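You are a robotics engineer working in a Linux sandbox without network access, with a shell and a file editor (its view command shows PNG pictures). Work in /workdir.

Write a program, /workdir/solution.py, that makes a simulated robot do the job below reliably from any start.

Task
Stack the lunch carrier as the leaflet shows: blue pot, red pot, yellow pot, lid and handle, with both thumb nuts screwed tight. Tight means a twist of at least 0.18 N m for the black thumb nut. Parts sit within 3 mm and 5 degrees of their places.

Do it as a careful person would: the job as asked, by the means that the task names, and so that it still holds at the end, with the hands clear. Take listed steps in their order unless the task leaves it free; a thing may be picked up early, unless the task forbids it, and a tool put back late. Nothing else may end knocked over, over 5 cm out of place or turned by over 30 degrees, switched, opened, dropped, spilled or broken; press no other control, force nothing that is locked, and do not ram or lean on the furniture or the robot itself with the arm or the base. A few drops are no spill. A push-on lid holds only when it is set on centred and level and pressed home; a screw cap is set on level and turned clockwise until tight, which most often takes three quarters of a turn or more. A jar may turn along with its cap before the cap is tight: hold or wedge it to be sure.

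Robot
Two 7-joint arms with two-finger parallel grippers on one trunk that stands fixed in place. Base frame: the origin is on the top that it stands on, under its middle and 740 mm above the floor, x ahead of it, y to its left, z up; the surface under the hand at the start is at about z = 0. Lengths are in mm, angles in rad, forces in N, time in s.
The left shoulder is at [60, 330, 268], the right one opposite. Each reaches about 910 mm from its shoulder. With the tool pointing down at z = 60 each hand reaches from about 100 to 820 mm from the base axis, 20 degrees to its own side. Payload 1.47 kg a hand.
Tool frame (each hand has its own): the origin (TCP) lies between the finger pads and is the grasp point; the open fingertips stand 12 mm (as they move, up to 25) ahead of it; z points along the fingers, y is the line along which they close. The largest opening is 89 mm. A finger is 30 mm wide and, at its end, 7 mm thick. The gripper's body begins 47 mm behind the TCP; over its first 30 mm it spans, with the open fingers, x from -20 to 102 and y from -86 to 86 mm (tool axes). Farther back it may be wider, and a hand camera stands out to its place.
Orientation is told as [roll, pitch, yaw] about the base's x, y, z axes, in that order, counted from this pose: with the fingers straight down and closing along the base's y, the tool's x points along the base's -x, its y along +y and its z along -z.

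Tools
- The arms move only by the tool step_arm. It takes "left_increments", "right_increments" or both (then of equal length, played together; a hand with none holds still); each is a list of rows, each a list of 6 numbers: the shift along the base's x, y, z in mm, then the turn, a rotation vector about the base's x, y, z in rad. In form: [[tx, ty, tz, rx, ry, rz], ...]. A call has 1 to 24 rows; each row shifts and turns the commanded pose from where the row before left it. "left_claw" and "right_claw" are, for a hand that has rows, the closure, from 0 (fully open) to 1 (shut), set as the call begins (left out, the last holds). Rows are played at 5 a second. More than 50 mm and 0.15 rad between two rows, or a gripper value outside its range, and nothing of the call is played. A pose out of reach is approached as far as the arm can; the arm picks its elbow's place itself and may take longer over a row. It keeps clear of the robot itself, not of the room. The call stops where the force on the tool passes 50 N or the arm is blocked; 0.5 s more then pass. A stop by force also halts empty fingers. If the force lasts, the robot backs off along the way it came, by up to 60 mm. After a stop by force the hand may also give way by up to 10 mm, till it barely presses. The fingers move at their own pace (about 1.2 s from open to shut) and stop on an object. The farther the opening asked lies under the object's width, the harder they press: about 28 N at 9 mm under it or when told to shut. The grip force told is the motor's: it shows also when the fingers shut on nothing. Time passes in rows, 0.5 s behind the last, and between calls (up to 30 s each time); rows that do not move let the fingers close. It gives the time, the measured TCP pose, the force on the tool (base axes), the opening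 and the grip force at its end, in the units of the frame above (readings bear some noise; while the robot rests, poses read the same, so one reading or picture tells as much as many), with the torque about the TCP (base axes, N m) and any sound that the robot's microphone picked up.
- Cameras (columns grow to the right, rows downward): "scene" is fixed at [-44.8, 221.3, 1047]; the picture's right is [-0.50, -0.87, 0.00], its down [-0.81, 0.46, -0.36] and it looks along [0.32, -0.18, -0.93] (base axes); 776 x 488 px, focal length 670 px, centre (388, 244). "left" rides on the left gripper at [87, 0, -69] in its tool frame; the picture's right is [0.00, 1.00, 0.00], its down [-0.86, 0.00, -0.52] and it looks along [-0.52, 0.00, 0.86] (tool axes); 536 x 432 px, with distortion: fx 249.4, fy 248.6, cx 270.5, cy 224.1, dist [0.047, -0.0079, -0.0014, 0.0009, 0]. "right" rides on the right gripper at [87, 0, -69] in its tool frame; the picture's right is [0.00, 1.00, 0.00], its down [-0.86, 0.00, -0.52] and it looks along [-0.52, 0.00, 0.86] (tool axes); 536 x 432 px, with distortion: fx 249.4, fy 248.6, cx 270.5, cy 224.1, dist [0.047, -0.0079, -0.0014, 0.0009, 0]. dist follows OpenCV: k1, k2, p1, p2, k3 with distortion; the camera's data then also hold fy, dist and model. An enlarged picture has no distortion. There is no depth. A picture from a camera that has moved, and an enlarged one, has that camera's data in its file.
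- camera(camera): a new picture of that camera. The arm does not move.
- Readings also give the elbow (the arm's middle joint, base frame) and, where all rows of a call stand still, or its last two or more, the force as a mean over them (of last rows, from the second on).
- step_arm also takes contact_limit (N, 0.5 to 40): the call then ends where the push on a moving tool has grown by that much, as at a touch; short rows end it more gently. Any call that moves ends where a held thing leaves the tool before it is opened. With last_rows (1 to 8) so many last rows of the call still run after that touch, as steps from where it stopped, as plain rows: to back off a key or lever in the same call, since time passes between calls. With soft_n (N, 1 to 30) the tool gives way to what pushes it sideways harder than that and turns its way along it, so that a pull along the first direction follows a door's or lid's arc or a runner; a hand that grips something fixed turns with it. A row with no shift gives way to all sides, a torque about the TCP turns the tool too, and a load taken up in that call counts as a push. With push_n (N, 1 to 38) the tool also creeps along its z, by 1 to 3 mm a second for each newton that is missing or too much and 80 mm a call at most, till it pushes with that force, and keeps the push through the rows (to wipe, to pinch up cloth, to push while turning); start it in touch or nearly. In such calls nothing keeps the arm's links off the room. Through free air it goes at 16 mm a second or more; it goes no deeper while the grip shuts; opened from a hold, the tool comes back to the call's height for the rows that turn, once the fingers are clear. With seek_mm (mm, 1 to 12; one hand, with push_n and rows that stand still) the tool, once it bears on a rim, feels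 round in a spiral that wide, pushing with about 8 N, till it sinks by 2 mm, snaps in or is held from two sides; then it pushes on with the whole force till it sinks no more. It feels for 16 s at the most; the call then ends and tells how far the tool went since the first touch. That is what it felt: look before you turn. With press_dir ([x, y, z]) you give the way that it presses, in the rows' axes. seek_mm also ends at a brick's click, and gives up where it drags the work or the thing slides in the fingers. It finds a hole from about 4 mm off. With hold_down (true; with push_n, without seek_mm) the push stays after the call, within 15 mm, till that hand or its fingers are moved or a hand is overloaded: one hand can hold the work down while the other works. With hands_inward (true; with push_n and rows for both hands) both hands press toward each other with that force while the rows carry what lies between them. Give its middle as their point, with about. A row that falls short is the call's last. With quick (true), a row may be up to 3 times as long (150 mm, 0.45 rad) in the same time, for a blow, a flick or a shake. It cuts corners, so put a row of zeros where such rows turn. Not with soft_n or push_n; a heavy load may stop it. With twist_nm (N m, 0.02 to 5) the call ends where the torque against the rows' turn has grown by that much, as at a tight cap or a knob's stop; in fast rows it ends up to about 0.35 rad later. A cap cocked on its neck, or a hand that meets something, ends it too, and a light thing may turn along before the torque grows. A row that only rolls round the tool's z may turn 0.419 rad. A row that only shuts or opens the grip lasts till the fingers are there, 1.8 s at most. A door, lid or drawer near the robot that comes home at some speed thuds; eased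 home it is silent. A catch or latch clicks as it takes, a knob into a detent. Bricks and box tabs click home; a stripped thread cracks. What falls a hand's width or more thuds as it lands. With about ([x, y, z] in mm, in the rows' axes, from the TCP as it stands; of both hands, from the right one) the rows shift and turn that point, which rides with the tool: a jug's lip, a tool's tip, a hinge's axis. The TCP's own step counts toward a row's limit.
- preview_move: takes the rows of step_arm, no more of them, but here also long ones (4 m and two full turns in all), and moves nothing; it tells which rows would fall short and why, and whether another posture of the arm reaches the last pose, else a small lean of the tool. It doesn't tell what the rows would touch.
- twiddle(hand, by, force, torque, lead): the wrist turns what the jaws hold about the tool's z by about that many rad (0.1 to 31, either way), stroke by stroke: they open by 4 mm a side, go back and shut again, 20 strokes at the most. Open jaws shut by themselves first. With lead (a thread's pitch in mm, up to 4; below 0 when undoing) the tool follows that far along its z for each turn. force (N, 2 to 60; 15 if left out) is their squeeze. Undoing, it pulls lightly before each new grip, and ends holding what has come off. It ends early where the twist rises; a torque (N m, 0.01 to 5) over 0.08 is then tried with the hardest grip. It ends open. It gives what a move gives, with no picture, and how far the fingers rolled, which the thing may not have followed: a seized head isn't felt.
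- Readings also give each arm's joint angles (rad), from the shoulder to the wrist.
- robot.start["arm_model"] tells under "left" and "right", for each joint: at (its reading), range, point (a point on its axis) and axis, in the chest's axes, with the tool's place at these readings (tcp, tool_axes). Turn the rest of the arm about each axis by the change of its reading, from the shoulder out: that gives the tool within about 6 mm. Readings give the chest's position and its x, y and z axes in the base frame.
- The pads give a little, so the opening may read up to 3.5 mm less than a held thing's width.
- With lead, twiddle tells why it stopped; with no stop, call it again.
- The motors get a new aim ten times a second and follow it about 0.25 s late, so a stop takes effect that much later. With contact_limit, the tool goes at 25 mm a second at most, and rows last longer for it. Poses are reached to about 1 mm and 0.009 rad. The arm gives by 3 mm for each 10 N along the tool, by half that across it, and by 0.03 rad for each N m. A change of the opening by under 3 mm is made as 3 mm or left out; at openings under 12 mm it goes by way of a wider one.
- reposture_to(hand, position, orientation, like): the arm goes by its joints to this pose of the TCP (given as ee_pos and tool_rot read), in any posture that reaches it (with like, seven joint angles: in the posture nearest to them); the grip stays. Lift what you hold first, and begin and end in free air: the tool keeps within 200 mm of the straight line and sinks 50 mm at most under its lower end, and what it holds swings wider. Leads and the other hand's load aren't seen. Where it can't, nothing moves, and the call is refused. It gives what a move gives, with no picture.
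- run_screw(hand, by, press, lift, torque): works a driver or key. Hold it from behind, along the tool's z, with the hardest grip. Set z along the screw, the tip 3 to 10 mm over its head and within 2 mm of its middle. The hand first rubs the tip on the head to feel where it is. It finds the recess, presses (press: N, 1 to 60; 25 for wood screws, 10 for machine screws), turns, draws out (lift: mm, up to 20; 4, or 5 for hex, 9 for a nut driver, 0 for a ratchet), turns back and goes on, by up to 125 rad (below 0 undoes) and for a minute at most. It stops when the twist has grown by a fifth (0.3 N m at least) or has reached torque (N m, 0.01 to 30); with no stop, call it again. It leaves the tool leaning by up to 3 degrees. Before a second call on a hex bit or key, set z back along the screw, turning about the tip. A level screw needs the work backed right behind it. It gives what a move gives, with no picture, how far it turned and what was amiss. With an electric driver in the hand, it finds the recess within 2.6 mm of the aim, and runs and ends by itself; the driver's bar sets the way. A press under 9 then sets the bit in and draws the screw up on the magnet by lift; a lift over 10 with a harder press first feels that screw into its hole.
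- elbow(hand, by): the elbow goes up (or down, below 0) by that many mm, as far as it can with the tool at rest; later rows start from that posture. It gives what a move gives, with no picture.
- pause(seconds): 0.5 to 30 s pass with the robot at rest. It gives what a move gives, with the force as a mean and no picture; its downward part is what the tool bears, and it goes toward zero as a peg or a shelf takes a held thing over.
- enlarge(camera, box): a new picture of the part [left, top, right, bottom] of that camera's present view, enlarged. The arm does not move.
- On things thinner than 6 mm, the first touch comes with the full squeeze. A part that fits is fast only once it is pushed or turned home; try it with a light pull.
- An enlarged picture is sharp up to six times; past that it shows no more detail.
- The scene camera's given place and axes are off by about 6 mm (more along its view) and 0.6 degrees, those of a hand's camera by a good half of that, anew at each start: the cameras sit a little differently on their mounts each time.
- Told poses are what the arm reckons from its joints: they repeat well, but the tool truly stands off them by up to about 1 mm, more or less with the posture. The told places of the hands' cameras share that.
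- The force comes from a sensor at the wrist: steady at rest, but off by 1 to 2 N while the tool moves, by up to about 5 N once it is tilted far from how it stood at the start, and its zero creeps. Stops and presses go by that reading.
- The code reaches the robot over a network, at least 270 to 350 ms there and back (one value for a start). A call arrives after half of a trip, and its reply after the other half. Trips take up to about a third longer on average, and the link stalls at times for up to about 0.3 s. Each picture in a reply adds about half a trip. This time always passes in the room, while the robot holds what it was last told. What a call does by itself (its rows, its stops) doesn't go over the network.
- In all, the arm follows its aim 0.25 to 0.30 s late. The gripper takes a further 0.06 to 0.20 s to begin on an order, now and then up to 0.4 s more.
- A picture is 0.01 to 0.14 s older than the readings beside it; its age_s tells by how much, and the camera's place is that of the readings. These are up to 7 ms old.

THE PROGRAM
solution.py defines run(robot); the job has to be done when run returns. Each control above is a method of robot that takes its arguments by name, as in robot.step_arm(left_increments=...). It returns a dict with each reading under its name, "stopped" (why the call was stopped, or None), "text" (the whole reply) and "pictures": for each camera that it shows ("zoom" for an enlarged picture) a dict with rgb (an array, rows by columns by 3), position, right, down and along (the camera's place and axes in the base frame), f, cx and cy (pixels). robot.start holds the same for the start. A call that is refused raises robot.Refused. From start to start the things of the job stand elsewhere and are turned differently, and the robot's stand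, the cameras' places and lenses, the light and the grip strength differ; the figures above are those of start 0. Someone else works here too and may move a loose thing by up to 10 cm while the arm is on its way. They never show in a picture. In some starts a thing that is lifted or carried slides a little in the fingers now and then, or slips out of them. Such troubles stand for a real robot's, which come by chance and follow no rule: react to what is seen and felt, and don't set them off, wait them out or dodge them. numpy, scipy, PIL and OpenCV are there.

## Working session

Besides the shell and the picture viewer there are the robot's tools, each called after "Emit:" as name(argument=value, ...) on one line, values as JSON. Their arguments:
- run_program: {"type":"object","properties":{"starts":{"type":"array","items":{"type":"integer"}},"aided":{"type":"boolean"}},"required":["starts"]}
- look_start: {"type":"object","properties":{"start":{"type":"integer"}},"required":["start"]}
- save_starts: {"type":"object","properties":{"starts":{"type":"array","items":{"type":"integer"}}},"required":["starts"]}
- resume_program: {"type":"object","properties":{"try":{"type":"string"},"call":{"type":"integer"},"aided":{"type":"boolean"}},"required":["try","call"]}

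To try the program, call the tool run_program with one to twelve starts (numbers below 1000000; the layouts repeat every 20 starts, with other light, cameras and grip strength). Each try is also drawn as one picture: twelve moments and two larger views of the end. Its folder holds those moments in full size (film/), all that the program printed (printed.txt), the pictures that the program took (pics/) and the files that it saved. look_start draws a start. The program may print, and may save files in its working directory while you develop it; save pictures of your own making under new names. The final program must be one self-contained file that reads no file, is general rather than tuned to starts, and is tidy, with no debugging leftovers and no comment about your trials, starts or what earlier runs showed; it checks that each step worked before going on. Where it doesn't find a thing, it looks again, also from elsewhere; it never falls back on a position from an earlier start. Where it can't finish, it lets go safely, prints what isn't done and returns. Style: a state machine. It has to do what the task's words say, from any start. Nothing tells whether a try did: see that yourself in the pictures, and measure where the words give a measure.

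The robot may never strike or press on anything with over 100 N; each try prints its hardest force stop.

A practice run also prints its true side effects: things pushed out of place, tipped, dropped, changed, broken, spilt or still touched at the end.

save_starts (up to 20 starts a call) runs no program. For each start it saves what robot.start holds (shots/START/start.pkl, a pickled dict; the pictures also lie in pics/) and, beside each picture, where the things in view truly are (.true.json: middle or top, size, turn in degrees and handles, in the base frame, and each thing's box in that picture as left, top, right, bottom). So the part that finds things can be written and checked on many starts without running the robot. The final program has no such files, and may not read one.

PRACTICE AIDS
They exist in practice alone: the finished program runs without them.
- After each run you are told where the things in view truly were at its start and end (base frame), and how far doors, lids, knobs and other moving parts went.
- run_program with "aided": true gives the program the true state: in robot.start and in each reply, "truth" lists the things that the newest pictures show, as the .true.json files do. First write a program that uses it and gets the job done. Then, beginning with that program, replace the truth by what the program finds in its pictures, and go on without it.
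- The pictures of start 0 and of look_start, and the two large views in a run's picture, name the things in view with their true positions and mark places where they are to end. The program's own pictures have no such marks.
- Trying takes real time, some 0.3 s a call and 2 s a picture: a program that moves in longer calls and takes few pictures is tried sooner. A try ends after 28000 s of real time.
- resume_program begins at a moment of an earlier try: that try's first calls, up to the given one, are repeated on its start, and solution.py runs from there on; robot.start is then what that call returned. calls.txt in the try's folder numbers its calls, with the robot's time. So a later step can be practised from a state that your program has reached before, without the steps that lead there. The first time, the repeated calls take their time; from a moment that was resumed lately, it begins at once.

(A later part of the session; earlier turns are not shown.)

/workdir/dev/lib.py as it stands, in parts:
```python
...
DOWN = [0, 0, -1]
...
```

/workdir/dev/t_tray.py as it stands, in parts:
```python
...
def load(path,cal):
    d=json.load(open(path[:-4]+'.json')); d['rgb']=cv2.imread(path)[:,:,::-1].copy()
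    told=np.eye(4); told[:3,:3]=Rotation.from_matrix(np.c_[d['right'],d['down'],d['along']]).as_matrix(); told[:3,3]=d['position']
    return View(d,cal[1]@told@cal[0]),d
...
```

Emit:
run_program(starts=[41,45,49,53,56,58,59,40,43,51,54,57], aided=true)

```text
start 41: the program ran to its end; ended at 1404 s after 667 calls; force stops 0; side effects: none; picture: runs/023_start41/film.png
truly, at the start (base frame, mm): lunch carrier frame middle [400.0, 204.0, 88.0], turned 168.0 degrees; blue lunch pot middle [429.0, 459.0, 27.0], turned -85.0 degrees; red lunch pot middle [443.0, -35.0, 27.0], turned -90.0 degrees; yellow lunch pot middle [284.0, 447.0, 27.0], turned -85.0 degrees; white lunch pot lid middle [295.0, -7.0, 21.0], turned -90.0 degrees; carrying handle middle [390.0, -163.0, 41.0], turned 0.0 degrees; black thumb nut middle [344.0, -213.0, 8.0], turned -23.0 degrees; black thumb nut middle [130.0, -80.0, 8.0], turned 19.0 degrees; lunch carrier leaflet middle [635.0, 195.0, 133.0], turned -90.0 degrees; brown parts tray middle [370.0, -65.0, 9.0], turned -90.0 degrees; brown parts tray middle [356.0, 453.0, 7.0], turned -85.0 degrees
truly, at the end (base frame, mm): lunch carrier frame middle [393.0, 207.0, 88.0], turned 164.0 degrees; blue lunch pot middle [394.0, 208.0, 28.0], turned 164.0 degrees; red lunch pot middle [393.0, 208.0, 68.0], turned -16.0 degrees; yellow lunch pot middle [393.0, 207.0, 108.0], turned 164.0 degrees; white lunch pot lid middle [393.0, 206.0, 140.0], turned -82.0 degrees; carrying handle middle [392.0, 208.0, 162.0], turned 165.0 degrees; black thumb nut middle [465.0, 188.0, 171.0], turned -163.0 degrees; black thumb nut middle [322.0, 227.0, 169.0], turned 55.0 degrees; brown parts tray middle [356.0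, 453.0, 7.0], turned -85.0 degrees
nut: the hand did not get where it was to go
nut: it does not run down its thread
nut: it does not run down its thread
nut: it does not run down its thread
nut: it does not run down its thread
nut: it does not run down its thread
nut: it does not run down its thread
nut: it does not run down its thread
nut: it does not run down its thread
nut: it does not run down its thread
nut: it does not run down its thread
Not done: nut, nut

start 45: the program ran to its end; ended at 1164 s after 547 calls; force stops 0; side effects: none; picture: runs/023_start45/film.png
truly, at the start (base frame, mm): lunch carrier frame middle [414.0, 177.0, 88.0], turned 0.0 degrees; blue lunch pot middle [419.0, 404.0, 27.0], turned -88.0 degrees; red lunch pot middle [431.0, -89.0, 27.0], turned -86.0 degrees; yellow lunch pot middle [274.0, 456.0, 27.0], turned 99.0 degrees; white lunch pot lid middle [281.0, -71.0, 21.0], turned -86.0 degrees; carrying handle middle [387.0, -220.0, 41.0], turned 4.0 degrees; black thumb nut middle [82.0, -115.0, 8.0], turned 163.0 degrees; black thumb nut middle [249.0, -242.0, 13.0], turned -82.0 degrees; brown parts tray middle [360.0, -124.0, 9.0], turned -86.0 degrees; lunch carrier leaflet middle [634.0, 140.0, 133.0], turned -90.0 degrees; brown parts tray middle [346.0, 401.0, 7.0], turned -88.0 degrees
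truly, at the end (base frame, mm): lunch carrier frame middle [412.0, 177.0, 88.0], turned -3.0 degrees; blue lunch pot middle [412.0, 177.0, 28.0], turned 177.0 degrees; red lunch pot middle [412.0, 178.0, 68.0], turned -3.0 degrees; yellow lunch pot middle [413.0, 177.0, 108.0], turned -3.0 degrees; white lunch pot lid middle [413.0, 178.0, 140.0], turned -77.0 degrees; carrying handle middle [413.0, 177.0, 162.0], turned 177.0 degrees; black thumb nut middle [486.0, 173.0, 169.0], turned -101.0 degrees; black thumb nut middle [338.0, 181.0, 170.0], turned 168.0 degrees; brown parts tray middle [346.0, 401.0, 7.0], turned -88.0 degrees
handle: it met a rod's tip
The carrier is stacked and both nuts are tight.

start 49: the program ran to its end; ended at 1144 s after 541 calls; force stops 0; side effects: none; picture: runs/023_start49/film.png
truly, at the start (base frame, mm): lunch carrier frame middle [339.0, 104.0, 88.0], turned -179.0 degrees; blue lunch pot middle [371.0, 349.0, 27.0], turned -98.0 degrees; red lunch pot middle [393.0, -135.0, 27.0], turned -90.0 degrees; yellow lunch pot middle [226.0, 368.0, 27.0], turned -98.0 degrees; white lunch pot lid middle [245.0, -107.0, 21.0], turned -90.0 degrees; carrying handle middle [340.0, -263.0, 41.0], turned 0.0 degrees; black thumb nut middle [189.0, -274.0, 13.0], turned -116.0 degrees; black thumb nut middle [76.0, -235.0, 8.0], turned -71.0 degrees; lunch carrier leaflet middle [585.0, 95.0, 133.0], turned -90.0 degrees; brown parts tray middle [320.0, -165.0, 9.0], turned -90.0 degrees; brown parts tray middle [299.0, 358.0, 7.0], turned -98.0 degrees
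truly, at the end (base frame, mm): lunch carrier frame middle [337.0, 104.0, 88.0], turned 179.0 degrees; blue lunch pot middle [337.0, 105.0, 28.0], turned 0.0 degrees; red lunch pot middle [337.0, 105.0, 68.0], turned -1.0 degrees; yellow lunch pot middle [338.0, 104.0, 108.0], turned 179.0 degrees; white lunch pot lid middle [338.0, 105.0, 140.0], turned -78.0 degrees; carrying handle middle [337.0, 105.0, 162.0], turned 179.0 degrees; black thumb nut middle [263.0, 105.0, 170.0], turned 168.0 degrees; black thumb nut middle [411.0, 103.0, 169.0], turned -126.0 degrees; brown parts tray middle [299.0, 358.0, 7.0], turned -98.0 degrees
The carrier is stacked and both nuts are tight.

start 53: the program ran to its end; ended at 1031 s after 479 calls; force stops 0; side effects: none; picture: runs/023_start53/film.png
truly, at the start (base frame, mm): lunch carrier frame middle [351.0, 151.0, 88.0], turned -6.0 degrees; blue lunch pot middle [427.0, 403.0, 27.0], turned -85.0 degrees; red lunch pot middle [443.0, -85.0, 27.0], turned -90.0 degrees; yellow lunch pot middle [281.0, 391.0, 27.0], turned -85.0 degrees; white lunch pot lid middle [295.0, -57.0, 21.0], turned -90.0 degrees; carrying handle middle [390.0, -213.0, 41.0], turned 0.0 degrees; black thumb nut middle [154.0, -154.0, 8.0], turned -79.0 degrees; black thumb nut middle [77.0, -196.0, 8.0], turned -135.0 degrees; brown parts tray middle [370.0, -115.0, 9.0], turned -90.0 degrees; lunch carrier leaflet middle [635.0, 145.0, 133.0], turned -90.0 degrees; brown parts tray middle [354.0, 397.0, 7.0], turned -85.0 degrees
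truly, at the end (base frame, mm): lunch carrier frame middle [350.0, 151.0, 88.0], turned -8.0 degrees; blue lunch pot middle [351.0, 151.0, 28.0], turned 172.0 degrees; red lunch pot middle [350.0, 151.0, 68.0], turned -8.0 degrees; yellow lunch pot middle [351.0, 151.0, 108.0], turned 172.0 degrees; white lunch pot lid middle [351.0, 150.0, 140.0], turned -85.0 degrees; carrying handle middle [349.0, 151.0, 162.0], turned 172.0 degrees; black thumb nut middle [424.0, 142.0, 170.0], turned 118.0 degrees; black thumb nut middle [277.0, 161.0, 169.0], turned -37.0 degrees; brown parts tray middle [354.0, 397.0, 7.0], turned -85.0 degrees
The carrier is stacked and both nuts are tight.

start 56: the program ran to its end; ended at 967 s after 468 calls; force stops 0; side effects: none; picture: runs/023_start56/film.png
truly, at the start (base frame, mm): lunch carrier frame middle [291.0, 117.0, 88.0], turned 175.0 degrees; blue lunch pot middle [365.0, 440.0, 27.0], turned -81.0 degrees; red lunch pot middle [393.0, -85.0, 27.0], turned -90.0 degrees; yellow lunch pot middle [221.0, 418.0, 27.0], turned -81.0 degrees; white lunch pot lid middle [245.0, -57.0, 21.0], turned -90.0 degrees; carrying handle middle [340.0, -213.0, 41.0], turned 0.0 degrees; black thumb nut middle [144.0, -112.0, 8.0], turned 72.0 degrees; black thumb nut middle [292.0, -152.0, 13.0], turned -117.0 degrees; lunch carrier leaflet middle [584.0, 95.0, 133.0], turned -90.0 degrees; brown parts tray middle [320.0, -115.0, 9.0], turned -90.0 degrees; brown parts tray middle [293.0, 429.0, 7.0], turned -81.0 degrees
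truly, at the end (base frame, mm): lunch carrier frame middle [291.0, 116.0, 88.0], turned 174.0 degrees; blue lunch pot middle [291.0, 116.0, 28.0], turned -6.0 degrees; red lunch pot middle [290.0, 116.0, 68.0], turned -6.0 degrees; yellow lunch pot middle [291.0, 116.0, 108.0], turned 174.0 degrees; white lunch pot lid middle [291.0, 117.0, 140.0], turned -83.0 degrees; carrying handle middle [290.0, 116.0, 162.0], turned 174.0 degrees; black thumb nut middle [217.0, 124.0, 169.0], turned 47.0 degrees; black thumb nut middle [364.0, 109.0, 170.0], turned 143.0 degrees; brown parts tray middle [293.0, 429.0, 7.0], turned -81.0 degrees
The carrier is stacked and both nuts are tight.

start 58: the program ran to its end; ended at 1065 s after 503 calls; force stops 0; side effects: none; picture: runs/023_start58/film.png
truly, at the start (base frame, mm): lunch carrier frame middle [285.0, 118.0, 88.0], turned -4.0 degrees; blue lunch pot middle [415.0, 419.0, 27.0], turned -90.0 degrees; red lunch pot middle [443.0, -85.0, 27.0], turned -90.0 degrees; yellow lunch pot middle [269.0, 418.0, 27.0], turned -90.0 degrees; white lunch pot lid middle [295.0, -57.0, 21.0], turned -90.0 degrees; carrying handle middle [390.0, -213.0, 41.0], turned 0.0 degrees; black thumb nut middle [320.0, -155.0, 13.0], turned -90.0 degrees; black thumb nut middle [266.0, -206.0, 13.0], turned 33.0 degrees; brown parts tray middle [370.0, -115.0, 9.0], turned -90.0 degrees; lunch carrier leaflet middle [635.0, 145.0, 133.0], turned -90.0 degrees; brown parts tray middle [342.0, 419.0, 7.0], turned -90.0 degrees
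truly, at the end (base frame, mm): lunch carrier frame middle [287.0, 107.0, 88.0], turned -18.0 degrees; blue lunch pot middle [287.0, 106.0, 28.0], turned -18.0 degrees; red lunch pot middle [288.0, 107.0, 68.0], turned -18.0 degrees; yellow lunch pot middle [287.0, 106.0, 108.0], turned 162.0 degrees; white lunch pot lid middle [286.0, 106.0, 140.0], turned -156.0 degrees; carrying handle middle [286.0, 106.0, 162.0], turned 162.0 degrees; black thumb nut middle [216.0, 130.0, 169.0], turned -61.0 degrees; black thumb nut middle [357.0, 84.0, 170.0], turned -68.0 degrees; brown parts tray middle [342.0, 419.0, 7.0], turned -90.0 degrees
nut: the fingers missed it
nut: the fingers met something
The carrier is stacked and both nuts are tight.

start 59: the program ran to its end; ended at 1129 s after 527 calls; force stops 0; side effects: none; picture: runs/023_start59/film.png
truly, at the start (base frame, mm): lunch carrier frame middle [415.0, 151.0, 88.0], turned 176.0 degrees; blue lunch pot middle [428.0, 391.0, 27.0], turned -95.0 degrees; red lunch pot middle [443.0, -85.0, 27.0], turned -90.0 degrees; yellow lunch pot middle [283.0, 404.0, 27.0], turned -95.0 degrees; white lunch pot lid middle [295.0, -57.0, 21.0], turned -90.0 degrees; carrying handle middle [390.0, -213.0, 41.0], turned 0.0 degrees; black thumb nut middle [348.0, -164.0, 13.0], turned 47.0 degrees; black thumb nut middle [202.0, -169.0, 8.0], turned -104.0 degrees; brown parts tray middle [370.0, -115.0, 9.0], turned -90.0 degrees; lunch carrier leaflet middle [635.0, 145.0, 133.0], turned -90.0 degrees; brown parts tray middle [356.0, 397.0, 7.0], turned -95.0 degrees
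truly, at the end (base frame, mm): lunch carrier frame middle [412.0, 151.0, 88.0], turned 174.0 degrees; blue lunch pot middle [413.0, 151.0, 28.0], turned 174.0 degrees; red lunch pot middle [413.0, 151.0, 68.0], turned -6.0 degrees; yellow lunch pot middle [413.0, 151.0, 108.0], turned 174.0 degrees; white lunch pot lid middle [412.0, 150.0, 140.0], turned -84.0 degrees; carrying handle middle [413.0, 151.0, 162.0], turned 174.0 degrees; black thumb nut middle [339.0, 158.0, 169.0], turned -116.0 degrees; black thumb nut middle [486.0, 144.0, 170.0], turned 166.0 degrees; brown parts tray middle [356.0, 397.0, 7.0], turned -95.0 degrees
nut: the fingers met something
The carrier is stacked and both nuts are tight.

start 40: the program ran to its end; ended at 1052 s after 490 calls; force stops 0; side effects: none; picture: runs/023_start40/film.png
truly, at the start (base frame, mm): lunch carrier frame middle [363.0, 185.0, 88.0], turned -141.0 degrees; blue lunch pot middle [421.0, 484.0, 27.0], turned -82.0 degrees; red lunch pot middle [428.0, -59.0, 27.0], turned -91.0 degrees; yellow lunch pot middle [276.0, 464.0, 27.0], turned -82.0 degrees; white lunch pot lid middle [281.0, -27.0, 21.0], turned -91.0 degrees; carrying handle middle [372.0, -186.0, 41.0], turned -1.0 degrees; black thumb nut middle [185.0, -162.0, 8.0], turned -170.0 degrees; black thumb nut middle [290.0, -126.0, 13.0], turned 79.0 degrees; brown parts tray middle [355.0, -87.0, 9.0], turned -91.0 degrees; lunch carrier leaflet middle [635.0, 192.0, 133.0], turned -91.0 degrees; brown parts tray middle [349.0, 474.0, 7.0], turned -82.0 degrees
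truly, at the end (base frame, mm): lunch carrier frame middle [364.0, 187.0, 88.0], turned -143.0 degrees; blue lunch pot middle [364.0, 187.0, 28.0], turned -143.0 degrees; red lunch pot middle [364.0, 187.0, 68.0], turned -143.0 degrees; yellow lunch pot middle [364.0, 188.0, 108.0], turned -144.0 degrees; white lunch pot lid middle [363.0, 188.0, 140.0], turned -78.0 degrees; carrying handle middle [364.0, 188.0, 162.0], turned 37.0 degrees; black thumb nut middle [423.0, 232.0, 169.0], turned -147.0 degrees; black thumb nut middle [305.0, 143.0, 170.0], turned 16.0 degrees; brown parts tray middle [349.0, 474.0, 7.0], turned -82.0 degrees
The carrier is stacked and both nuts are tight.

start 43: the program ran to its end; ended at 1202 s after 564 calls; force stops 0; side effects: none; picture: runs/023_start43/film.png
truly, at the start (base frame, mm): lunch carrier frame middle [379.0, 109.0, 88.0], turned -101.0 degrees; blue lunch pot middle [430.0, 355.0, 27.0], turned -91.0 degrees; red lunch pot middle [438.0, -130.0, 27.0], turned -88.0 degrees; yellow lunch pot middle [284.0, 357.0, 27.0], turned -91.0 degrees; white lunch pot lid middle [289.0, -108.0, 21.0], turned -88.0 degrees; carrying handle middle [391.0, -260.0, 41.0], turned 2.0 degrees; black thumb nut middle [124.0, -175.0, 8.0], turned 169.0 degrees; black thumb nut middle [296.0, -196.0, 13.0], turned -172.0 degrees; brown parts tray middle [367.0, -163.0, 9.0], turned -88.0 degrees; lunch carrier leaflet middle [635.0, 95.0, 133.0], turned -90.0 degrees; brown parts tray middle [357.0, 356.0, 7.0], turned -91.0 degrees
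truly, at the end (base frame, mm): lunch carrier frame middle [372.0, 119.0, 88.0], turned -112.0 degrees; blue lunch pot middle [373.0, 119.0, 28.0], turned -112.0 degrees; red lunch pot middle [373.0, 119.0, 68.0], turned -112.0 degrees; yellow lunch pot middle [372.0, 119.0, 108.0], turned 68.0 degrees; white lunch pot lid middle [372.0, 119.0, 140.0], turned -79.0 degrees; carrying handle middle [372.0, 120.0, 162.0], turned 68.0 degrees; black thumb nut middle [345.0, 51.0, 170.0], turned 173.0 degrees; black thumb nut middle [400.0, 188.0, 169.0], turned 124.0 degrees; brown parts tray middle [357.0, 356.0, 7.0], turned -91.0 degrees
blue pot: the hand did not get where it was to go
red pot: the hand did not get where it was to go
yellow pot: the hand did not get where it was to go
yellow pot: it is not to be seen
yellow pot: something is in the way of setting it down
The carrier is stacked and both nuts are tight.

start 51: the program ran to its end; ended at 1084 s after 497 calls; force stops 0; side effects: none; picture: runs/023_start51/film.png
truly, at the start (base frame, mm): lunch carrier frame middle [412.0, 153.0, 88.0], turned 4.0 degrees; blue lunch pot middle [423.0, 436.0, 27.0], turned -85.0 degrees; red lunch pot middle [443.0, -85.0, 27.0], turned -90.0 degrees; yellow lunch pot middle [277.0, 424.0, 27.0], turned -85.0 degrees; white lunch pot lid middle [295.0, -57.0, 21.0], turned -90.0 degrees; carrying handle middle [390.0, -213.0, 41.0], turned 0.0 degrees; black thumb nut middle [142.0, -134.0, 8.0], turned -102.0 degrees; black thumb nut middle [61.0, -175.0, 8.0], turned 160.0 degrees; brown parts tray middle [370.0, -115.0, 9.0], turned -90.0 degrees; lunch carrier leaflet middle [635.0, 145.0, 133.0], turned -90.0 degrees
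truly, at the end (base frame, mm): lunch carrier frame middle [407.0, 159.0, 88.0], turned -5.0 degrees; blue lunch pot middle [406.0, 160.0, 28.0], turned -5.0 degrees; red lunch pot middle [406.0, 160.0, 68.0], turned -5.0 degrees; yellow lunch pot middle [407.0, 159.0, 108.0], turned 175.0 degrees; white lunch pot lid middle [407.0, 160.0, 140.0], turned -83.0 degrees; carrying handle middle [406.0, 159.0, 162.0], turned 175.0 degrees; black thumb nut middle [333.0, 166.0, 170.0], turned 165.0 degrees; black thumb nut middle [480.0, 153.0, 169.0], turned -46.0 degrees; brown parts tray middle [350.0, 430.0, 7.0], turned -85.0 degrees
The carrier is stacked and both nuts are tight.

start 54: the program ran to its end; ended at 1414 s after 951 calls; force stops 0; side effects: none; picture: runs/023_start54/film.png
truly, at the start (base frame, mm): lunch carrier frame middle [273.0, 158.0, 88.0], turned -165.0 degrees; blue lunch pot middle [413.0, 433.0, 27.0], turned -95.0 degrees; red lunch pot middle [443.0, -85.0, 27.0], turned -90.0 degrees; yellow lunch pot middle [277.0, 437.0, 27.0], turned 84.0 degrees; white lunch pot lid middle [295.0, -57.0, 21.0], turned -90.0 degrees; carrying handle middle [390.0, -213.0, 41.0], turned 0.0 degrees; black thumb nut middle [162.0, -170.0, 8.0], turned -174.0 degrees; black thumb nut middle [315.0, -264.0, 8.0], turned -157.0 degrees; brown parts tray middle [370.0, -115.0, 9.0], turned -90.0 degrees; lunch carrier leaflet middle [635.0, 145.0, 133.0], turned -90.0 degrees; brown parts tray middle [340.0, 439.0, 7.0], turned -95.0 degrees
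truly, at the end (base frame, mm): lunch carrier frame middle [275.0, 160.0, 88.0], turned -165.0 degrees; blue lunch pot middle [275.0, 160.0, 28.0], turned -165.0 degrees; red lunch pot middle [275.0, 160.0, 68.0], turned 15.0 degrees; yellow lunch pot middle [275.0, 160.0, 109.0], turned -166.0 degrees; white lunch pot lid middle [275.0, 160.0, 141.0], turned -71.0 degrees; carrying handle middle [276.0, 160.0, 163.0], turned -165.0 degrees; black thumb nut middle [6.0, -69.0, 8.0], turned 14.0 degrees; black thumb nut middle [346.0, 178.0, 169.0], turned 74.0 degrees; brown parts tray middle [340.0, 439.0, 7.0], turned -95.0 degrees
nut: the fingers missed it
nut: the hand did not get where it was to go
nut: it is out of reach
nut: it is out of reach
nut: it is out of reach
nut: it is out of reach
nut: it is out of reach
nut: it is out of reach
nut: it is out of reach
nut: it is out of reach
nut: it is out of reach
nut: it is out of reach
Not done: nut, nut

start 57: the program ran to its end; ended at 953 s after 419 calls; force stops 0; side effects: none; picture: runs/023_start57/film.png
truly, at the start (base frame, mm): lunch carrier frame middle [406.0, 98.0, 88.0], turned -132.0 degrees; blue lunch pot middle [415.0, 382.0, 27.0], turned -91.0 degrees; red lunch pot middle [443.0, -135.0, 27.0], turned -90.0 degrees; yellow lunch pot middle [255.0, 455.0, 27.0], turned -4.0 degrees; white lunch pot lid middle [295.0, -107.0, 21.0], turned -90.0 degrees; carrying handle middle [390.0, -263.0, 41.0], turned 0.0 degrees; black thumb nut middle [192.0, -204.0, 8.0], turned -25.0 degrees; black thumb nut middle [265.0, -250.0, 13.0], turned 63.0 degrees; lunch carrier leaflet middle [633.0, 77.0, 133.0], turned -90.0 degrees; brown parts tray middle [370.0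, -165.0, 9.0], turned -90.0 degrees
truly, at the end (base frame, mm): lunch carrier frame middle [407.0, 100.0, 88.0], turned -134.0 degrees; blue lunch pot middle [408.0, 100.0, 28.0], turned -133.0 degrees; red lunch pot middle [408.0, 100.0, 68.0], turned -133.0 degrees; yellow lunch pot middle [408.0, 99.0, 109.0], turned 46.0 degrees; white lunch pot lid middle [408.0, 100.0, 141.0], turned -79.0 degrees; carrying handle middle [407.0, 101.0, 163.0], turned 46.0 degrees; black thumb nut middle [192.0, -204.0, 8.0], turned -25.0 degrees; black thumb nut middle [458.0, 154.0, 169.0], turned -25.0 degrees; brown parts tray middle [342.0, 386.0, 7.0], turned -91.0 degrees
nut: it is not where it was
nut: it is not where it was
nut: it is not where it was
nut: it is not where it was
nut: it is not where it was
nut: it is not where it was
nut: it is not where it was
nut: it is not where it was
nut: it is not where it was
nut: it is not where it was
nut: it is not where it was
nut: it is not where it was
Not done: nut, nut
```

```bash
cd /workdir; grep -v extra runs/023_start41/dbg.txt | awk '/search nut/{p=1} p' | cut -c1-170 | head -90
```

```text
440s search nut
448s approach nut
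   m49 NUT [ 344.4 -212.     2.1]/156.5/t0.1 sc 0.60 n 124  [344,-213,8]/-23/t0 [130,-80,8]/19/t0
   true frame [400,204,88]/167/t0 part [344,-213,8]/-23/t0 [130,-80,8]/19/t0
464s pick nut
   ! step_arm stopped in row 5 (right hand): the held thing left the tool; [343.2, -195.7, 67.5] [0.4, 0.2, -0.4] 0.0
>> nut: the hand did not get where it was to go
474s recover nut
481s search nut
484s approach nut
   m50 NUT [130.9 -80.3   1.4]/19.2/t0.0 sc 0.69 n 121  [380,-252,8]/117/t180 [130,-80,8]/19/t0
   true frame [400,204,88]/167/t0 part [380,-252,8]/117/t180 [130,-80,8]/19/t0
500s pick nut
   m51 NUT [130.9 -79.7  37.4]/25.5/t1.8 sc 0.65 n 100  [380,-252,8]/117/t180 [131,-80,43]/25/t0
   slid [ 0.9  0.7 -0.3 -0.5  2.1 -5.2] held [ 0.9  0.2 26.9] open 25.9
513s aim nut
   m52 carrier [398.9 204.3   1.1]/167.0/t0.1 sc 0.43 n 721 [0.44, 0.42] 
   m53 NUT [327.6 221.2 212.3]/100.7/t1.4 sc 0.64 n 100  [380,-252,8]/117/t180 [327,221,218]/100/t2
   slid [-0.7  0.1 -0.3 -1.  -1.1 -0.6] held [ 0.2  0.3 26.5] open 25.9
   m54 FRAME [399.7 204.6   1.4]/167.6/t0.2 sc 0.45 n 286 [0.44, 0.45, 0.47] 
   m55 NUT [328.1 220.3 185.9]/101.0/t0.0 sc 0.61 n 105  [380,-252,8]/117/t180 [328,220,192]/100/t1
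   slid [-0.  -0.4  0.4  0.2 -0.3 -0.3] held [ 0.2 -0.1 26.9] open 25.9
   true frame [400,204,88]/167/t0 part [380,-252,8]/117/t180 [328,221,191]/100/t1
534s start_nut nut
   ! step_arm stopped in row 13 (right hand): the force on the tool change [328.4, 220.9, 196.9] [-0.5, -1.2, -0.1] 25.9
   m56 NUT [327.8 220.8 169.9]/100.3/t1.6 sc 0.61 n 102  [380,-252,8]/117/t180 [328,220,176]/99/t0
   slid [ 0.4  0.5  0.1 -1.5  0.3  0.2] held [ 0.5  0.4 27. ] open 25.9
540s screw nut
   m57 NUT [328.  220.6 169.6]/99.6/t0.0 sc 0.67 n 122  [380,-252,8]/117/t180 [328,220,176]/99/t0
   tw -2 -2 -1 -2 -2 -1 -1 1 -2 -5 -2
569s screw nut
   m58 NUT [327.7 221.3 168.3]/98.7/t0.3 sc 0.66 n 123  [380,-252,8]/117/t180 [328,221,175]/99/t0
   tw -1 -1 -2 -1 -2 0 -2 2 -1 2 -2
595s screw nut
   m59 NUT [326.7 221.1 167.4]/98.0/t0.2 sc 0.67 n 123  [380,-252,8]/117/t180 [327,221,174]/98/t0
   tw -2 1 -1 1 -2 1 -2 1 -1 1 -1
621s screw nut
   m60 NUT [325.6 221.6 166.3]/98.7/t0.2 sc 0.68 n 123  [380,-252,8]/117/t180 [325,222,173]/99/t0
   tw -2 2 -1 -3 -2 -5 -3 -4 -2 0 -3
647s screw nut
   m61 NUT [324.8 221.  165.6]/98.8/t0.2 sc 0.69 n 123  [380,-252,8]/117/t180 [325,221,172]/99/t0
   tw -1 1 -1 0 -2 1 -2 2 -1 1 -3
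674s screw nut
   m62 NUT [322.8 224.6 164.4]/106.6/t0.2 sc 0.68 n 123  [380,-252,8]/117/t180 [323,225,171]/107/t0
   tw -2 -3 -2 1 -2 0 -2 1 -2 5 -2
700s screw nut
   m63 NUT [321.  225.9 163.5]/107.0/t0.2 sc 0.67 n 122  [380,-252,8]/117/t180 [321,226,170]/107/t0
   ! step_arm stopped in row 5 (right hand): the torque grew by the amount [320.9, 225.5, 192.3] [-0.7, -0.3, 0.3] 28.1
   tw -3 -15 -2
707s tighten nut
   m64 NUT [320.5 225.9 163.6]/100.3/t0.0 sc 0.69 n 122  [380,-252,8]/117/t180 [321,226,169]/64/t0
   tw -2 1 9 10 13 13 -2 -3 -3
720s inspect_nut nut
   m65 carrier [391.  205.9   1. ]/165.8/t0.4 sc 0.36 n 471  
   m66 NUT [320.4 225.8 163.9]/163.7/t0.1 sc 0.69 n 118  [380,-252,8]/117/t180 [321,226,169]/56/t0
   true frame [392,207,88]/165/t0 part [380,-252,8]/117/t180 [321,226,169]/56/t0
723s search nut
730s approach nut
   m67 NUT [ 380.4 -252.3   -1.2]/153.0/t0.0 sc 0.61 n 121  [380,-252,8]/117/t180 [321,226,169]/56/t0
   true frame [392,207,88]/165/t0 part [380,-252,8]/117/t180 [321,226,169]/56/t0
749s pick nut
   m68 NUT [ 380.7 -253.7   33.6]/152.5/t2.5 sc 0.56 n 109  [380,-252,42]/116/t180 [321,226,169]/56/t0
   slid [ 0.9 -0.2 -0.5 -0.4  2.   0.1] held [ 1.1  0.  27.6] open 25.9
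761s aim nut
   m69 carrier [391.2 205.2   0.6]/166.9/t0.2 sc 0.45 n 735 [0.46, 0.43] 
   m70 NUT [463.2 188.6 216.1]/-134.3/t0.6 sc 0.53 n 106  [462,189,225]/-170/t178 [321,226,169]/56/t0
   slid [ 0.1 -0.1 -4.8  0.9  0.2  0.8] held [ 1.2 -0.1 22.8] open 25.7
   m71 FRAME [391.7 206.1   1.2]/165.8/t0.2 sc 0.43 n 290 [0.42, 0.43, 0.45] 
   m72 NUT [465.  187.5 186.3]/-134.5/t0.5 sc 0.52 n 107  [463,188,194]/-171/t178 [321,226,169]/56/t0
   slid [ 0.8  0.6 -0.5 -0.3  0.3 -0.3] held [ 1.9  0.5 22.3] open 25.7
   true frame [392,207,88]/165/t0 part [462,189,193]/-171/t178 [321,226,169]/56/t0
783s start_nut nut
   ! step_arm stopped in row 9 (left hand): the force on the tool changed  [463.0, 188.3, 198.8] [-0.1, 0.1, 0.7] 25.7
   ! step_arm stopped in row 5 (left hand): the force on the tool changed  [463.2, 188.3, 198.7] [0.0, 0.1, 0.0] 25.7
   ! step_arm stopped in row 3 (left hand): it sank and bears again, or is [464.4, 187.7, 185.4] [-0.4, 0.3, 1.0] 25.7
   m73 NUT [464.9 187.4 162.5]/-135.3/t0.5 sc 0.56 n 107  [464,188,171]/-171/t178 [321,226,169]/56/t0
   slid [-0.5 -0.3  0.6  0.4  0.   0.5] held [ 1.5  0.2 22.9] open 25.7
795s screw nut
   m74 NUT [463.8 187.7 161.1]/-135.2/t1.0 sc 0.60 n 123  [464,188,170]/-172/t180 [321,226,169]/56/t0
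   tw 0 0 0 0 0 0 0 1 0 0 1
822s screw nut
   m75 NUT [465.3 188.  161.3]/-138.6/t0.3 sc 0.60 n 123  [465,188,170]/-175/t180 [321,226,169]/56/t0
   tw -1 0 0 0 0 0 0 1 0 1 1
849s screw nut
   m76 NUT [465.3 187.4 161.4]/-146.7/t0.4 sc 0.64 n 122  [465,188,170]/177/t180 [321,227,169]/56/t0
   tw 0 1 0 0 0 1 0 1 0 0 0
875s screw nut
   m77 NUT [465.4 187.6 161.4]/-147.4/t0.3 sc 0.64 n 122  [465,188,171]/176/t180 [322,227,169]/56/t0
   tw 0 0 0 0 0 0 -1 0 0 0 0
902s screw nut
```

```bash
cd /workdir && awk '/search nut/{n++} n>=2' runs/023_start57/dbg.txt | cut -c1-170 | head -30; echo; awk '/search nut/{n++} n>=1' runs/023_start54/dbg.txt | cut -c1-200 | grep -v "tw \|m[0-9]* NUT.*16[0-9]\.\|screw" | head -90
```

```text
474s search nut
476s approach nut
   m50 NUT [ 192.1 -204.5    1.2]/11.0/t0.0 sc 0.72 n 100  [192,-204,8]/-25/t0 [265,-250,13]/63/t0
   true frame [406,98,88]/-132/t0 part [192,-204,8]/-25/t0 [265,-250,13]/63/t0
>> nut: it is not where it was
488s recover nut
494s search nut
497s approach nut
   m51 NUT [ 265.2 -250.1    5.9]/63.5/t0.0 sc 0.74 n 120  [192,-204,8]/-25/t0 [265,-250,13]/63/t0
   true frame [406,98,88]/-132/t0 part [192,-204,8]/-25/t0 [265,-250,13]/63/t0
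510s pick nut
   m52 NUT [ 265.5 -251.2   41.8]/66.1/t0.4 sc 0.67 n 110  [192,-204,8]/-25/t0 [265,-251,49]/66/t0
   slid [-0.5 -0.3  0.3  0.   0.  -2.1] held [-0.7  0.2 27. ] open 26.0
522s aim nut
   m53 carrier [406.9  97.8  -0.5]/48.7/t0.3 sc 0.48 n 663 [0.48, 0.47] 
   m54 NUT [455.2 154.2 212.1]/27.0/t1.6 sc 0.65 n 111  [192,-204,8]/-25/t0 [455,154,219]/26/t0
   slid [ 0.2  0.2 -0.3 -1.3  1.  -0.5] held [-0.5  0.4 26.7] open 26.0
   m55 FRAME [406.1  98.5   0.2]/47.7/t0.1 sc 0.48 n 278 [0.51, 0.46, 0.46] 
   m56 NUT [456.1 153.1 184.9]/24.7/t1.9 sc 0.63 n 112  [192,-204,8]/-25/t0 [456,153,191]/25/t2
   slid [ 0.3 -0.4 -0.1  1.4  1.2  0.6] held [-0.1 -0.1 26.6] open 26.0
   true frame [406,98,88]/-132/t0 part [192,-204,8]/-25/t0 [456,152,191]/25/t2
542s start_nut nut
   ! step_arm stopped in row 13 (right hand): the force on the tool change [457.4, 154.3, 195.7] [-0.5, 0.5, 0.9] 26.0
   m57 NUT [457.3 153.2 169.2]/25.1/t1.8 sc 0.61 n 105  [192,-204,8]/-25/t0 [457,153,176]/26/t0
   slid [ 0.3  0.7 -0.1 -0.6  1.9  0.4] held [ 0.2  0.6 26.6] open 26.0
548s screw nut
   m58 NUT [456.7 152.9 168.6]/25.7/t0.1 sc 0.64 n 123  [192,-204,8]/-25/t0 [457,153,176]/26/t0
   tw -1 3 1 -2 -1 -1 1 0 0 -2 -1
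576s screw nut
   m59 NUT [457.6 153.1 168.1]/25.2/t0.1 sc 0.71 n 123  [192,-204,8]/-25/t0 [458,153,175]/25/t0

524s search nut
539s approach nut
   true frame [273,158,88]/-165/t0 part [162,-170,8]/-174/t0 [315,-264,8]/-157/t0
554s pick nut
   slid [ 0.2  0.3  0.   1.4  0.5 -0.1] held [ 5.5  0.2 30.4] open 28.0
567s aim nut
   true frame [273,158,88]/-165/t0 part [119,-131,218]/-173/t0 [315,-264,8]/-157/t0
567s put_down nut
   ! step_arm stopped in row 13 (right hand): the force on the tool change [306.2, -67.3, 37.3] [0.0, -0.1, -0.3] 27.6
588s approach nut
   m59 NUT [309.9 -69.8   6.3]/4.6/t0.0 sc 0.69 n 121  [310,-70,13]/-175/t0 [315,-264,8]/-157/t0
   true frame [273,158,88]/-165/t0 part [310,-70,13]/-175/t0 [315,-264,8]/-157/t0
600s pick nut
>> nut: the fingers missed it
607s recover nut
613s search nut
615s approach nut
   m60 NUT [275.2 -18.8   6.3]/129.0/t0.0 sc 0.73 n 121  [275,-18,13]/165/t0 [315,-264,8]/-157/t0
   true frame [273,158,88]/-165/t0 part [275,-18,13]/165/t0 [315,-264,8]/-157/t0
634s pick nut
   m61 NUT [275.6 -19.6  40.1]/135.5/t0.3 sc 0.63 n 101  [276,-19,46]/172/t0 [315,-264,8]/-157/t0
   slid [ 0.7 -0.4  0.1  0.3 -0.1 -8. ] held [ 0.7 -0.  28.5] open 25.9
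   extra {'heard': 'thud'}
   ! step_arm stopped in row 5 (right hand): the held thing left the tool; [274.1, -18.6, 250.4] [-0.1, -0.2, -0.3] 0.0
>> nut: the hand did not get where it was to go
647s recover nut
   extra {'right hand out of reach, approached as far as the arm can': 'row 1'}
653s search nut
662s approach nut
   true frame [273,158,88]/-165/t0 part [6,-69,8]/14/t0 [315,-264,8]/-157/t0
678s pick nut
   m63 NUT [ 315.6 -265.2   35.9]/171.3/t0.2 sc 0.63 n 103  [6,-69,8]/14/t0 [316,-266,42]/-153/t0
   slid [-0.2  1.3  0.3  0.1 -0.1 -3.9] held [ 2.4  0.2 27.7] open 25.9
691s aim nut
   m64 carrier [273.3 158.8  -0.2]/15.0/t0.2 sc 0.50 n 673 [0.48, 0.53] 
   m65 NUT [344.9 177.5 212. ]/91.0/t2.3 sc 0.61 n 104  [6,-69,8]/14/t0 [344,178,218]/127/t0
   slid [ 0.5 -0.3 -0.3  0.2  2.1  0.2] held [ 2.9 -0.1 27.4] open 25.9
   m66 FRAME [273.2 158.4   0.7]/15.5/t0.2 sc 0.44 n 268 [0.43, 0.5, 0.41] 
   m67 NUT [345.1 178.3 185.4]/91.5/t0.3 sc 0.56 n 104  [6,-69,8]/14/t0 [344,178,192]/128/t2
   slid [-0.4  0.   0.5 -0.1  0.1  0.1] held [ 2.6 -0.1 27.8] open 25.9
   true frame [273,158,88]/-165/t0 part [6,-69,8]/14/t0 [344,178,192]/128/t2
710s start_nut nut
   ! step_arm stopped in row 13 (right hand): the force on the tool change [344.1, 177.3, 196.9] [0.2, -0.2, 0.2] 25.9
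   slid [ 0.4 -0.1 -0.7  0.1  1.9 -0.1] held [ 3.  -0.2 27.2] open 25.9
   ! step_arm stopped in row 3 (right hand): the torque grew by the amount [346.4, 177.9, 192.3] [0.9, -1.0, -0.6] 28.0
894s tighten nut
907s inspect_nut nut
   m77 carrier [275.8 160.1   2. ]/14.6/t0.2 sc 0.42 n 449  
   true frame [275,160,88]/-165/t0 part [6,-69,8]/14/t0 [346,178,169]/74/t0
910s search nut
924s approach nut
   true frame [275,160,88]/-165/t0 part [6,-69,8]/14/t0 [346,178,169]/74/t0
>> nut: it is out of reach
947s recover nut
970s search nut
974s approach nut
   true frame [275,160,88]/-165/t0 part [6,-69,8]/14/t0 [346,178,169]/74/t0
>> nut: it is out of reach
996s recover nut
1018s search nut
1022s approach nut
   true frame [275,160,88]/-165/t0 part [6,-69,8]/14/t0 [346,178,169]/74/t0
>> nut: it is out of reach
1045s recover nut
1067s search nut
1072s approach nut
   true frame [275,160,88]/-165/t0 part [6,-69,8]/14/t0 [346,178,169]/74/t0
>> nut: it is out of reach
1096s recover nut
1118s search nut
1123s approach nut
   true frame [275,160,88]/-165/t0 part [6,-69,8]/14/t0 [346,178,169]/74/t0
>> nut: it is out of reach
1145s recover nut
1166s search nut
1171s approach nut
   true frame [275,160,88]/-165/t0 part [6,-69,8]/14/t0 [346,178,169]/74/t0
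>> nut: it is out of reach
1192s recover nut
1214s search nut
1219s approach nut
   true frame [275,160,88]/-165/t0 part [6,-69,8]/14/t0 [346,178,169]/74/t0
>> nut: it is out of reach
1241s recover nut
1264s search nut
1268s approach nut
   true frame [275,160,88]/-165/t0 part [6,-69,8]/14/t0 [346,178,169]/74/t0
>> nut: it is out of reach
1290s recover nut
1313s search nut
```

```bash
cd /workdir && cat > tmp/crop.py <<'EOF'
import sys,pickle,cv2,numpy as np
ims=[]
for p in sys.argv[2:]:
    d=pickle.load(open('/workdir/runs/'+p,'rb')); im=d['views'][0]['pic']['rgb'][:,:,::-1]
    im=(255*(im/255.)**0.6).astype(np.uint8); ims.append(cv2.resize(im,(402,326)))
while len(ims)%3: ims.append(ims[0]*0)
cv2.imwrite(sys.argv[1],np.vstack([np.hstack(ims[i:i+3]) for i in range(0,len(ims),3)]))
EOF
python tmp/crop.py tmp/a.png 023_start57/m050_NUT.pkl 023_start57/m051_NUT.pkl 023_start41/m050_NUT.pkl 023_start41/m067_NUT.pkl 023_start41/m068_NUT.pkl 023_start41/m074_NUT.pkl
```

```text
(no output)
```

View /workdir/tmp/a.png

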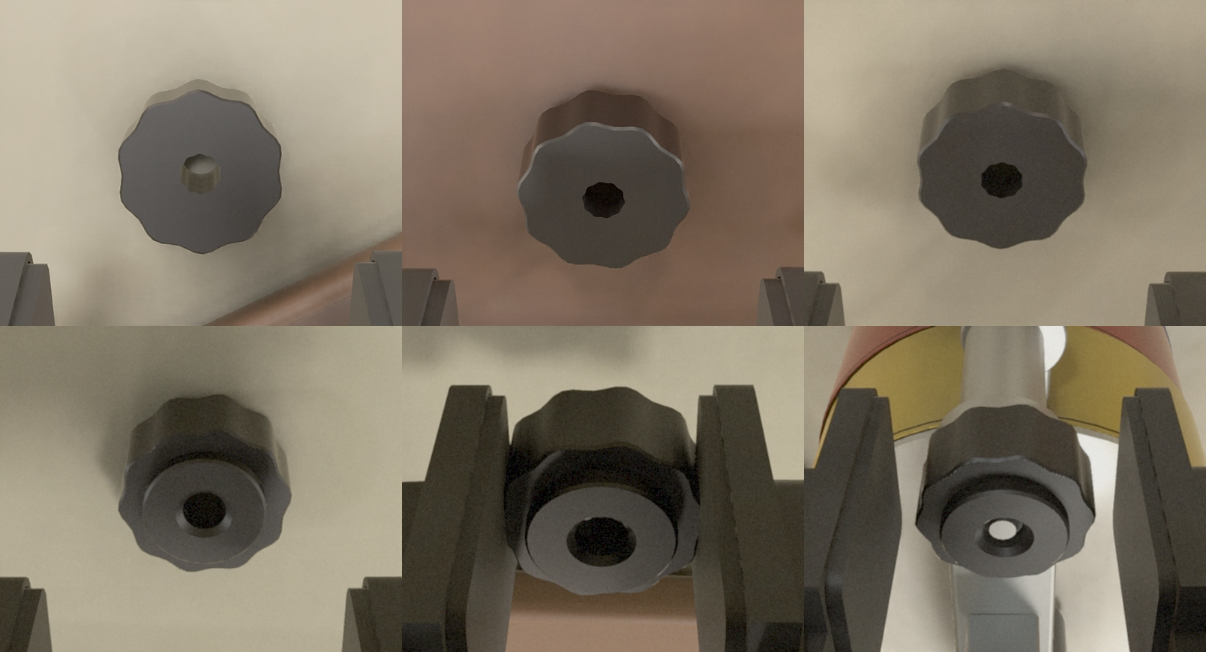

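```bash
cd /workdir
awk '/search red/{n++} /search lid/{exit} {print}' runs/023_start43/dbg.txt | cut -c1-190 | grep -v "true frame\|slid" | head -80
```

```text
0s search blue pot
5s approach blue pot
   extra {'left hand out of reach, approached as far as the arm can': 'row 1'}
12s calibrate blue pot
   m1 POT [431.6 353.8   8.7]/88.9/t0.4 sc 0.67 n 250  
   m2 POT [431.1 353.9   9.8]/89.0/t0.2 sc 0.66 n 273  
   m3 POT [427.9 355.2   9.1]/88.9/t0.5 sc 0.70 n 248  
   m4 POT [428.1 353.8   9.4]/88.9/t0.1 sc 0.65 n 274  
34s approach blue pot
   m5 POT [429.3 354.8   6.1]/89.1/t0.1 sc 0.71 n 198  
50s pick blue pot
   ! step_arm stopped in row 5 (left hand): the held thing left the tool;  [375.2, 356.7, 90.4] [0.0, 0.1, -0.4] 0.0
>> blue pot: the hand did not get where it was to go
60s recover blue pot
64s search blue pot
67s approach blue pot
   extra {'left hand out of reach, approached as far as the arm can': 'row 1'}
   m6 POT [425.5 354.7   5.7]/90.2/t0.1 sc 0.72 n 199  
83s pick blue pot
   m7 POT [422.1 354.7  35. ]/90.5/t4.9 sc 0.71 n 171  
92s aim blue pot
   m8 carrier [378.6 108.1   0.3]/79.3/t0.1 sc 0.59 n 333  
   m9 POT [378.5 109.1 179.2]/79.3/t0.5 sc 0.67 n 170  
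   m10 FRAME [378.7 108.6   0.4]/79.2/t0.1 sc 0.47 n 518 [0.48, 0.46] 
   m11 POT [378.9 109.  152.7]/79.3/t0.2 sc 0.67 n 170  
109s thread blue pot
112s lower blue pot
   ! step_arm stopped in row 9 (left hand): the force on the tool changed  [324.5, 118.9, 57.7] [0.0, -0.1, -2.7] 6.5
   m12 POT [378.  108.2   7.3]/79.1/t0.1 sc 0.65 n 170  
128s inspect blue pot
   m13 POT [378.7 108.8   6.6]/79.3/t0.5 sc 0.52 n 260  
131s search red pot
139s approach red pot
   extra {'right hand out of reach, approached as far as the arm can': 'row 1'}
150s calibrate red pot
   m14 POT [ 436.4 -131.6    4.6]/92.4/t0.4 sc 0.73 n 250  
   m15 POT [ 437.9 -129.6    4. ]/92.5/t0.2 sc 0.70 n 274  
   m16 POT [ 441.2 -129.4    5. ]/92.4/t0.1 sc 0.73 n 248  
   m17 POT [ 441.  -132.4    3.7]/92.4/t0.3 sc 0.71 n 269  
177s approach red pot
   extra {'right hand out of reach, approached as far as the arm can': 'row 1'}
   m18 POT [ 438.5 -130.6    5.5]/92.3/t0.1 sc 0.76 n 195  
194s pick red pot
   m19 POT [ 434.2 -130.7   35.6]/92.6/t5.3 sc 0.72 n 170  
203s aim red pot
   ! step_arm stopped in row 5 (right hand): the held thing left the tool; [384.0, -132.9, 249.4] [-0.3, -0.4, -0.4] 0.0
>> red pot: the hand did not get where it was to go
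206s recover red pot
210s inspect red pot
   m20 POT [374.9 113.4  18.9]/80.0/t8.6 sc 0.35 n 262  
214s search red pot
218s approach red pot
   m21 POT [ 401.3 -135.6    5.6]/96.2/t0.1 sc 0.73 n 196  
233s pick red pot
   m22 POT [ 396.9 -136.5   35.7]/96.3/t5.2 sc 0.74 n 171  
242s aim red pot
   extra {'right hand out of reach, approached as far as the arm can': 'row 1'}
   m23 carrier [379.5 107.7   1.1]/79.3/t0.0 sc 0.50 n 485  
   m24 POT [380.  107.8 180.4]/79.5/t0.3 sc 0.68 n 169  
   m25 FRAME [379.2 108.2   0.7]/79.5/t0.2 sc 0.45 n 382 [0.47, 0.41] 
   m26 POT [379.6 107.9 153. ]/79.4/t0.3 sc 0.67 n 170  
256s thread red pot
260s lower red pot
   ! step_arm stopped in row 9 (right hand): the force on the tool changed [325.4, 118.2, 96.0] [-0.4, -0.3, -2.5] 6.8
   m27 POT [379.1 108.3  46.5]/79.4/t0.0 sc 0.67 n 170  
274s inspect red pot
   m28 POT [379.2 108.6  46.9]/79.3/t0.3 sc 0.56 n 260  
277s search yellow pot
285s approach yellow pot
   m29 POT [282.9 357.4   6.6]/89.0/t0.1 sc 0.73 n 197  
306s pick yellow pot
   m30 POT [288.  357.3  36.9]/88.5/t4.9 sc 0.71 n 170  
315s aim yellow pot
   extra {'left hand out of reach, approached as far as the arm can': 'row 1'}
   m31 carrier [378.3 108.6   0.7]/79.2/t0.2 sc 0.53 n 489  
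   m32 POT [378.7 112.9 189.1]/-105.4/t12.8 sc 0.28 n 152  
   m33 POT [361.2 113.1 151.5]/-103.2/t21.7 sc 0.64 n 185  
   m34 FRAME [379.2 108.1   0.6]/79.4/t0.0 sc 0.46 n 259 [0.49, 0.39] 
   ! step_arm stopped in row 3 (left hand): the held thing left the tool;  [317.3, 115.5, 213.6] [0.5, -1.4, 0.8] 0.0
>> yellow pot: the hand did not get where it was to go
```

```bash
cd /workdir && for s in 58 59; do echo == $s; grep -B7 -A6 "^>> nut" runs/023_start$s/dbg.txt | cut -c1-190; done; echo == 45; grep -B12 -A12 "^>> handle" runs/023_start45/dbg.txt | cut -c1-190
```

```text
== 58
   m48 HANDLE [285.2 117.2 126.5]/175.9/t0.4 sc 0.50 n 214  [285,118,162]/176/t0
   true frame [285,118,88]/-4/t0 part [285,118,162]/176/t0
428s search nut
436s approach nut
   m49 NUT [ 266.  -205.9    5.9]/33.1/t0.0 sc 0.72 n 121  [320,-155,13]/-90/t0 [266,-206,13]/33/t0
   true frame [285,118,88]/-4/t0 part [320,-155,13]/-90/t0 [266,-206,13]/33/t0
452s pick nut
>> nut: the fingers missed it
460s recover nut
465s search nut
468s approach nut
   m50 NUT [ 319.9 -154.6    6.1]/53.9/t0.0 sc 0.69 n 122  [320,-155,13]/-90/t0 [285,-144,13]/38/t0
   true frame [285,118,88]/-4/t0 part [320,-155,13]/-90/t0 [285,-144,13]/38/t0
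481s pick nut
   ! step_arm stopped in row 8 (right hand): the force on the tool changed [320.3, -154.8, 44.2] [0.0, 0.0, 1.2] 36.4
>> nut: the fingers met something
486s recover nut
491s search nut
493s approach nut
   m51 NUT [ 319.7 -154.8    6.2]/18.1/t0.0 sc 0.73 n 108  [320,-155,13]/-90/t0 [285,-144,13]/38/t0
   true frame [285,118,88]/-4/t0 part [320,-155,13]/-90/t0 [285,-144,13]/38/t0
508s slide nut
== 59
   true frame [415,151,88]/176/t0 part [416,151,162]/176/t0
507s search nut
521s approach nut
   m59 NUT [ 202.5 -168.5    1.3]/4.4/t0.0 sc 0.71 n 121  [348,-164,13]/47/t0 [202,-169,8]/-104/t0
   true frame [415,151,88]/176/t0 part [348,-164,13]/47/t0 [202,-169,8]/-104/t0
534s pick nut
   ! step_arm stopped in row 9 (right hand): the force on the tool changed [203.4, -168.5, 37.5] [0.4, -0.6, 0.8] 35.7
>> nut: the fingers met something
540s recover nut
545s search nut
548s approach nut
   m60 NUT [ 202.8 -168.4    1.1]/4.4/t0.0 sc 0.71 n 121  [348,-164,13]/47/t0 [202,-169,8]/-104/t0
   true frame [415,151,88]/176/t0 part [348,-164,13]/47/t0 [202,-169,8]/-104/t0
563s slide nut
== 45
   m50 HANDLE [413.4 176.4 160.2]/-179.5/t0.9 sc 0.64 n 168  [413,176,197]/-180/t1
   slid [ 0.9  0.9 -0.1 -0.3  0.7 -0.3] held [ 0.8  0.7 63. ] open 17.7
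450s aim handle
   m51 carrier [414.5 176.9  -0.2]/0.2/t0.0 sc 0.48 n 707 [0.49, 0.47] 
   m52 HANDLE [413.7 176.7 211.7]/-179.5/t0.1 sc 0.62 n 168  [414,177,249]/-180/t0
   slid [-0.1 -0.5 -0.8 -0.1  0.1  0. ] held [ 0.7  0.2 62.2] open 17.2
   m53 FRAME [414.2 177.1   0.4]/0.3/t0.1 sc 0.45 n 250 [0.43, 0.5, 0.19] 
   m54 HANDLE [415.1 176.8 185.1]/-179.6/t0.2 sc 0.62 n 168  [415,177,222]/-180/t0
   slid [-0.1  0.5 -0.   0.  -0.2  0.1] held [ 0.5  0.7 62.2] open 17.2
   true frame [414,177,88]/0/t0 part [414,177,220]/-180/t0
470s thread handle
   ! step_arm stopped in row 9 (left hand): the force on the tool changed  [415.2, 177.3, 235.5] [-1.4, 0.0, 0.5] 17.2
>> handle: it met a rod's tip
473s recover handle
   m55 HANDLE [414.8 177.3 207.5]/-179.5/t0.2 sc 0.62 n 168  [415,178,244]/-180/t0
   slid [ 0.4  0.5  0.1 -0.   0.2 -0.1] held [ 0.9  1.2 62.3] open 17.2
474s aim handle
   m56 carrier [414.6 177.1  -0.1]/0.2/t0.0 sc 0.49 n 713 [0.49, 0.49] 
   m57 HANDLE [414.2 177.7 211.4]/-179.9/t0.2 sc 0.61 n 168  [414,178,248]/180/t0
   slid [-0.1 -0.9  0.1  0.1 -0.2  0. ] held [ 0.8  0.3 62.4] open 17.2
   m58 FRAME [414.2 177.3   0.4]/0.3/t0.1 sc 0.44 n 254 [0.4, 0.51, 0.21] 
   m59 HANDLE [414.6 177.6 185.1]/-180.0/t0.5 sc 0.61 n 168  [415,177,222]/180/t0
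   slid [-0.   0.3 -0.   0.2  0.2  0.1] held [ 0.7  0.6 62.4] open 17.2
   true frame [414,177,88]/0/t0 part [414,177,221]/180/t0
495s thread handle
```

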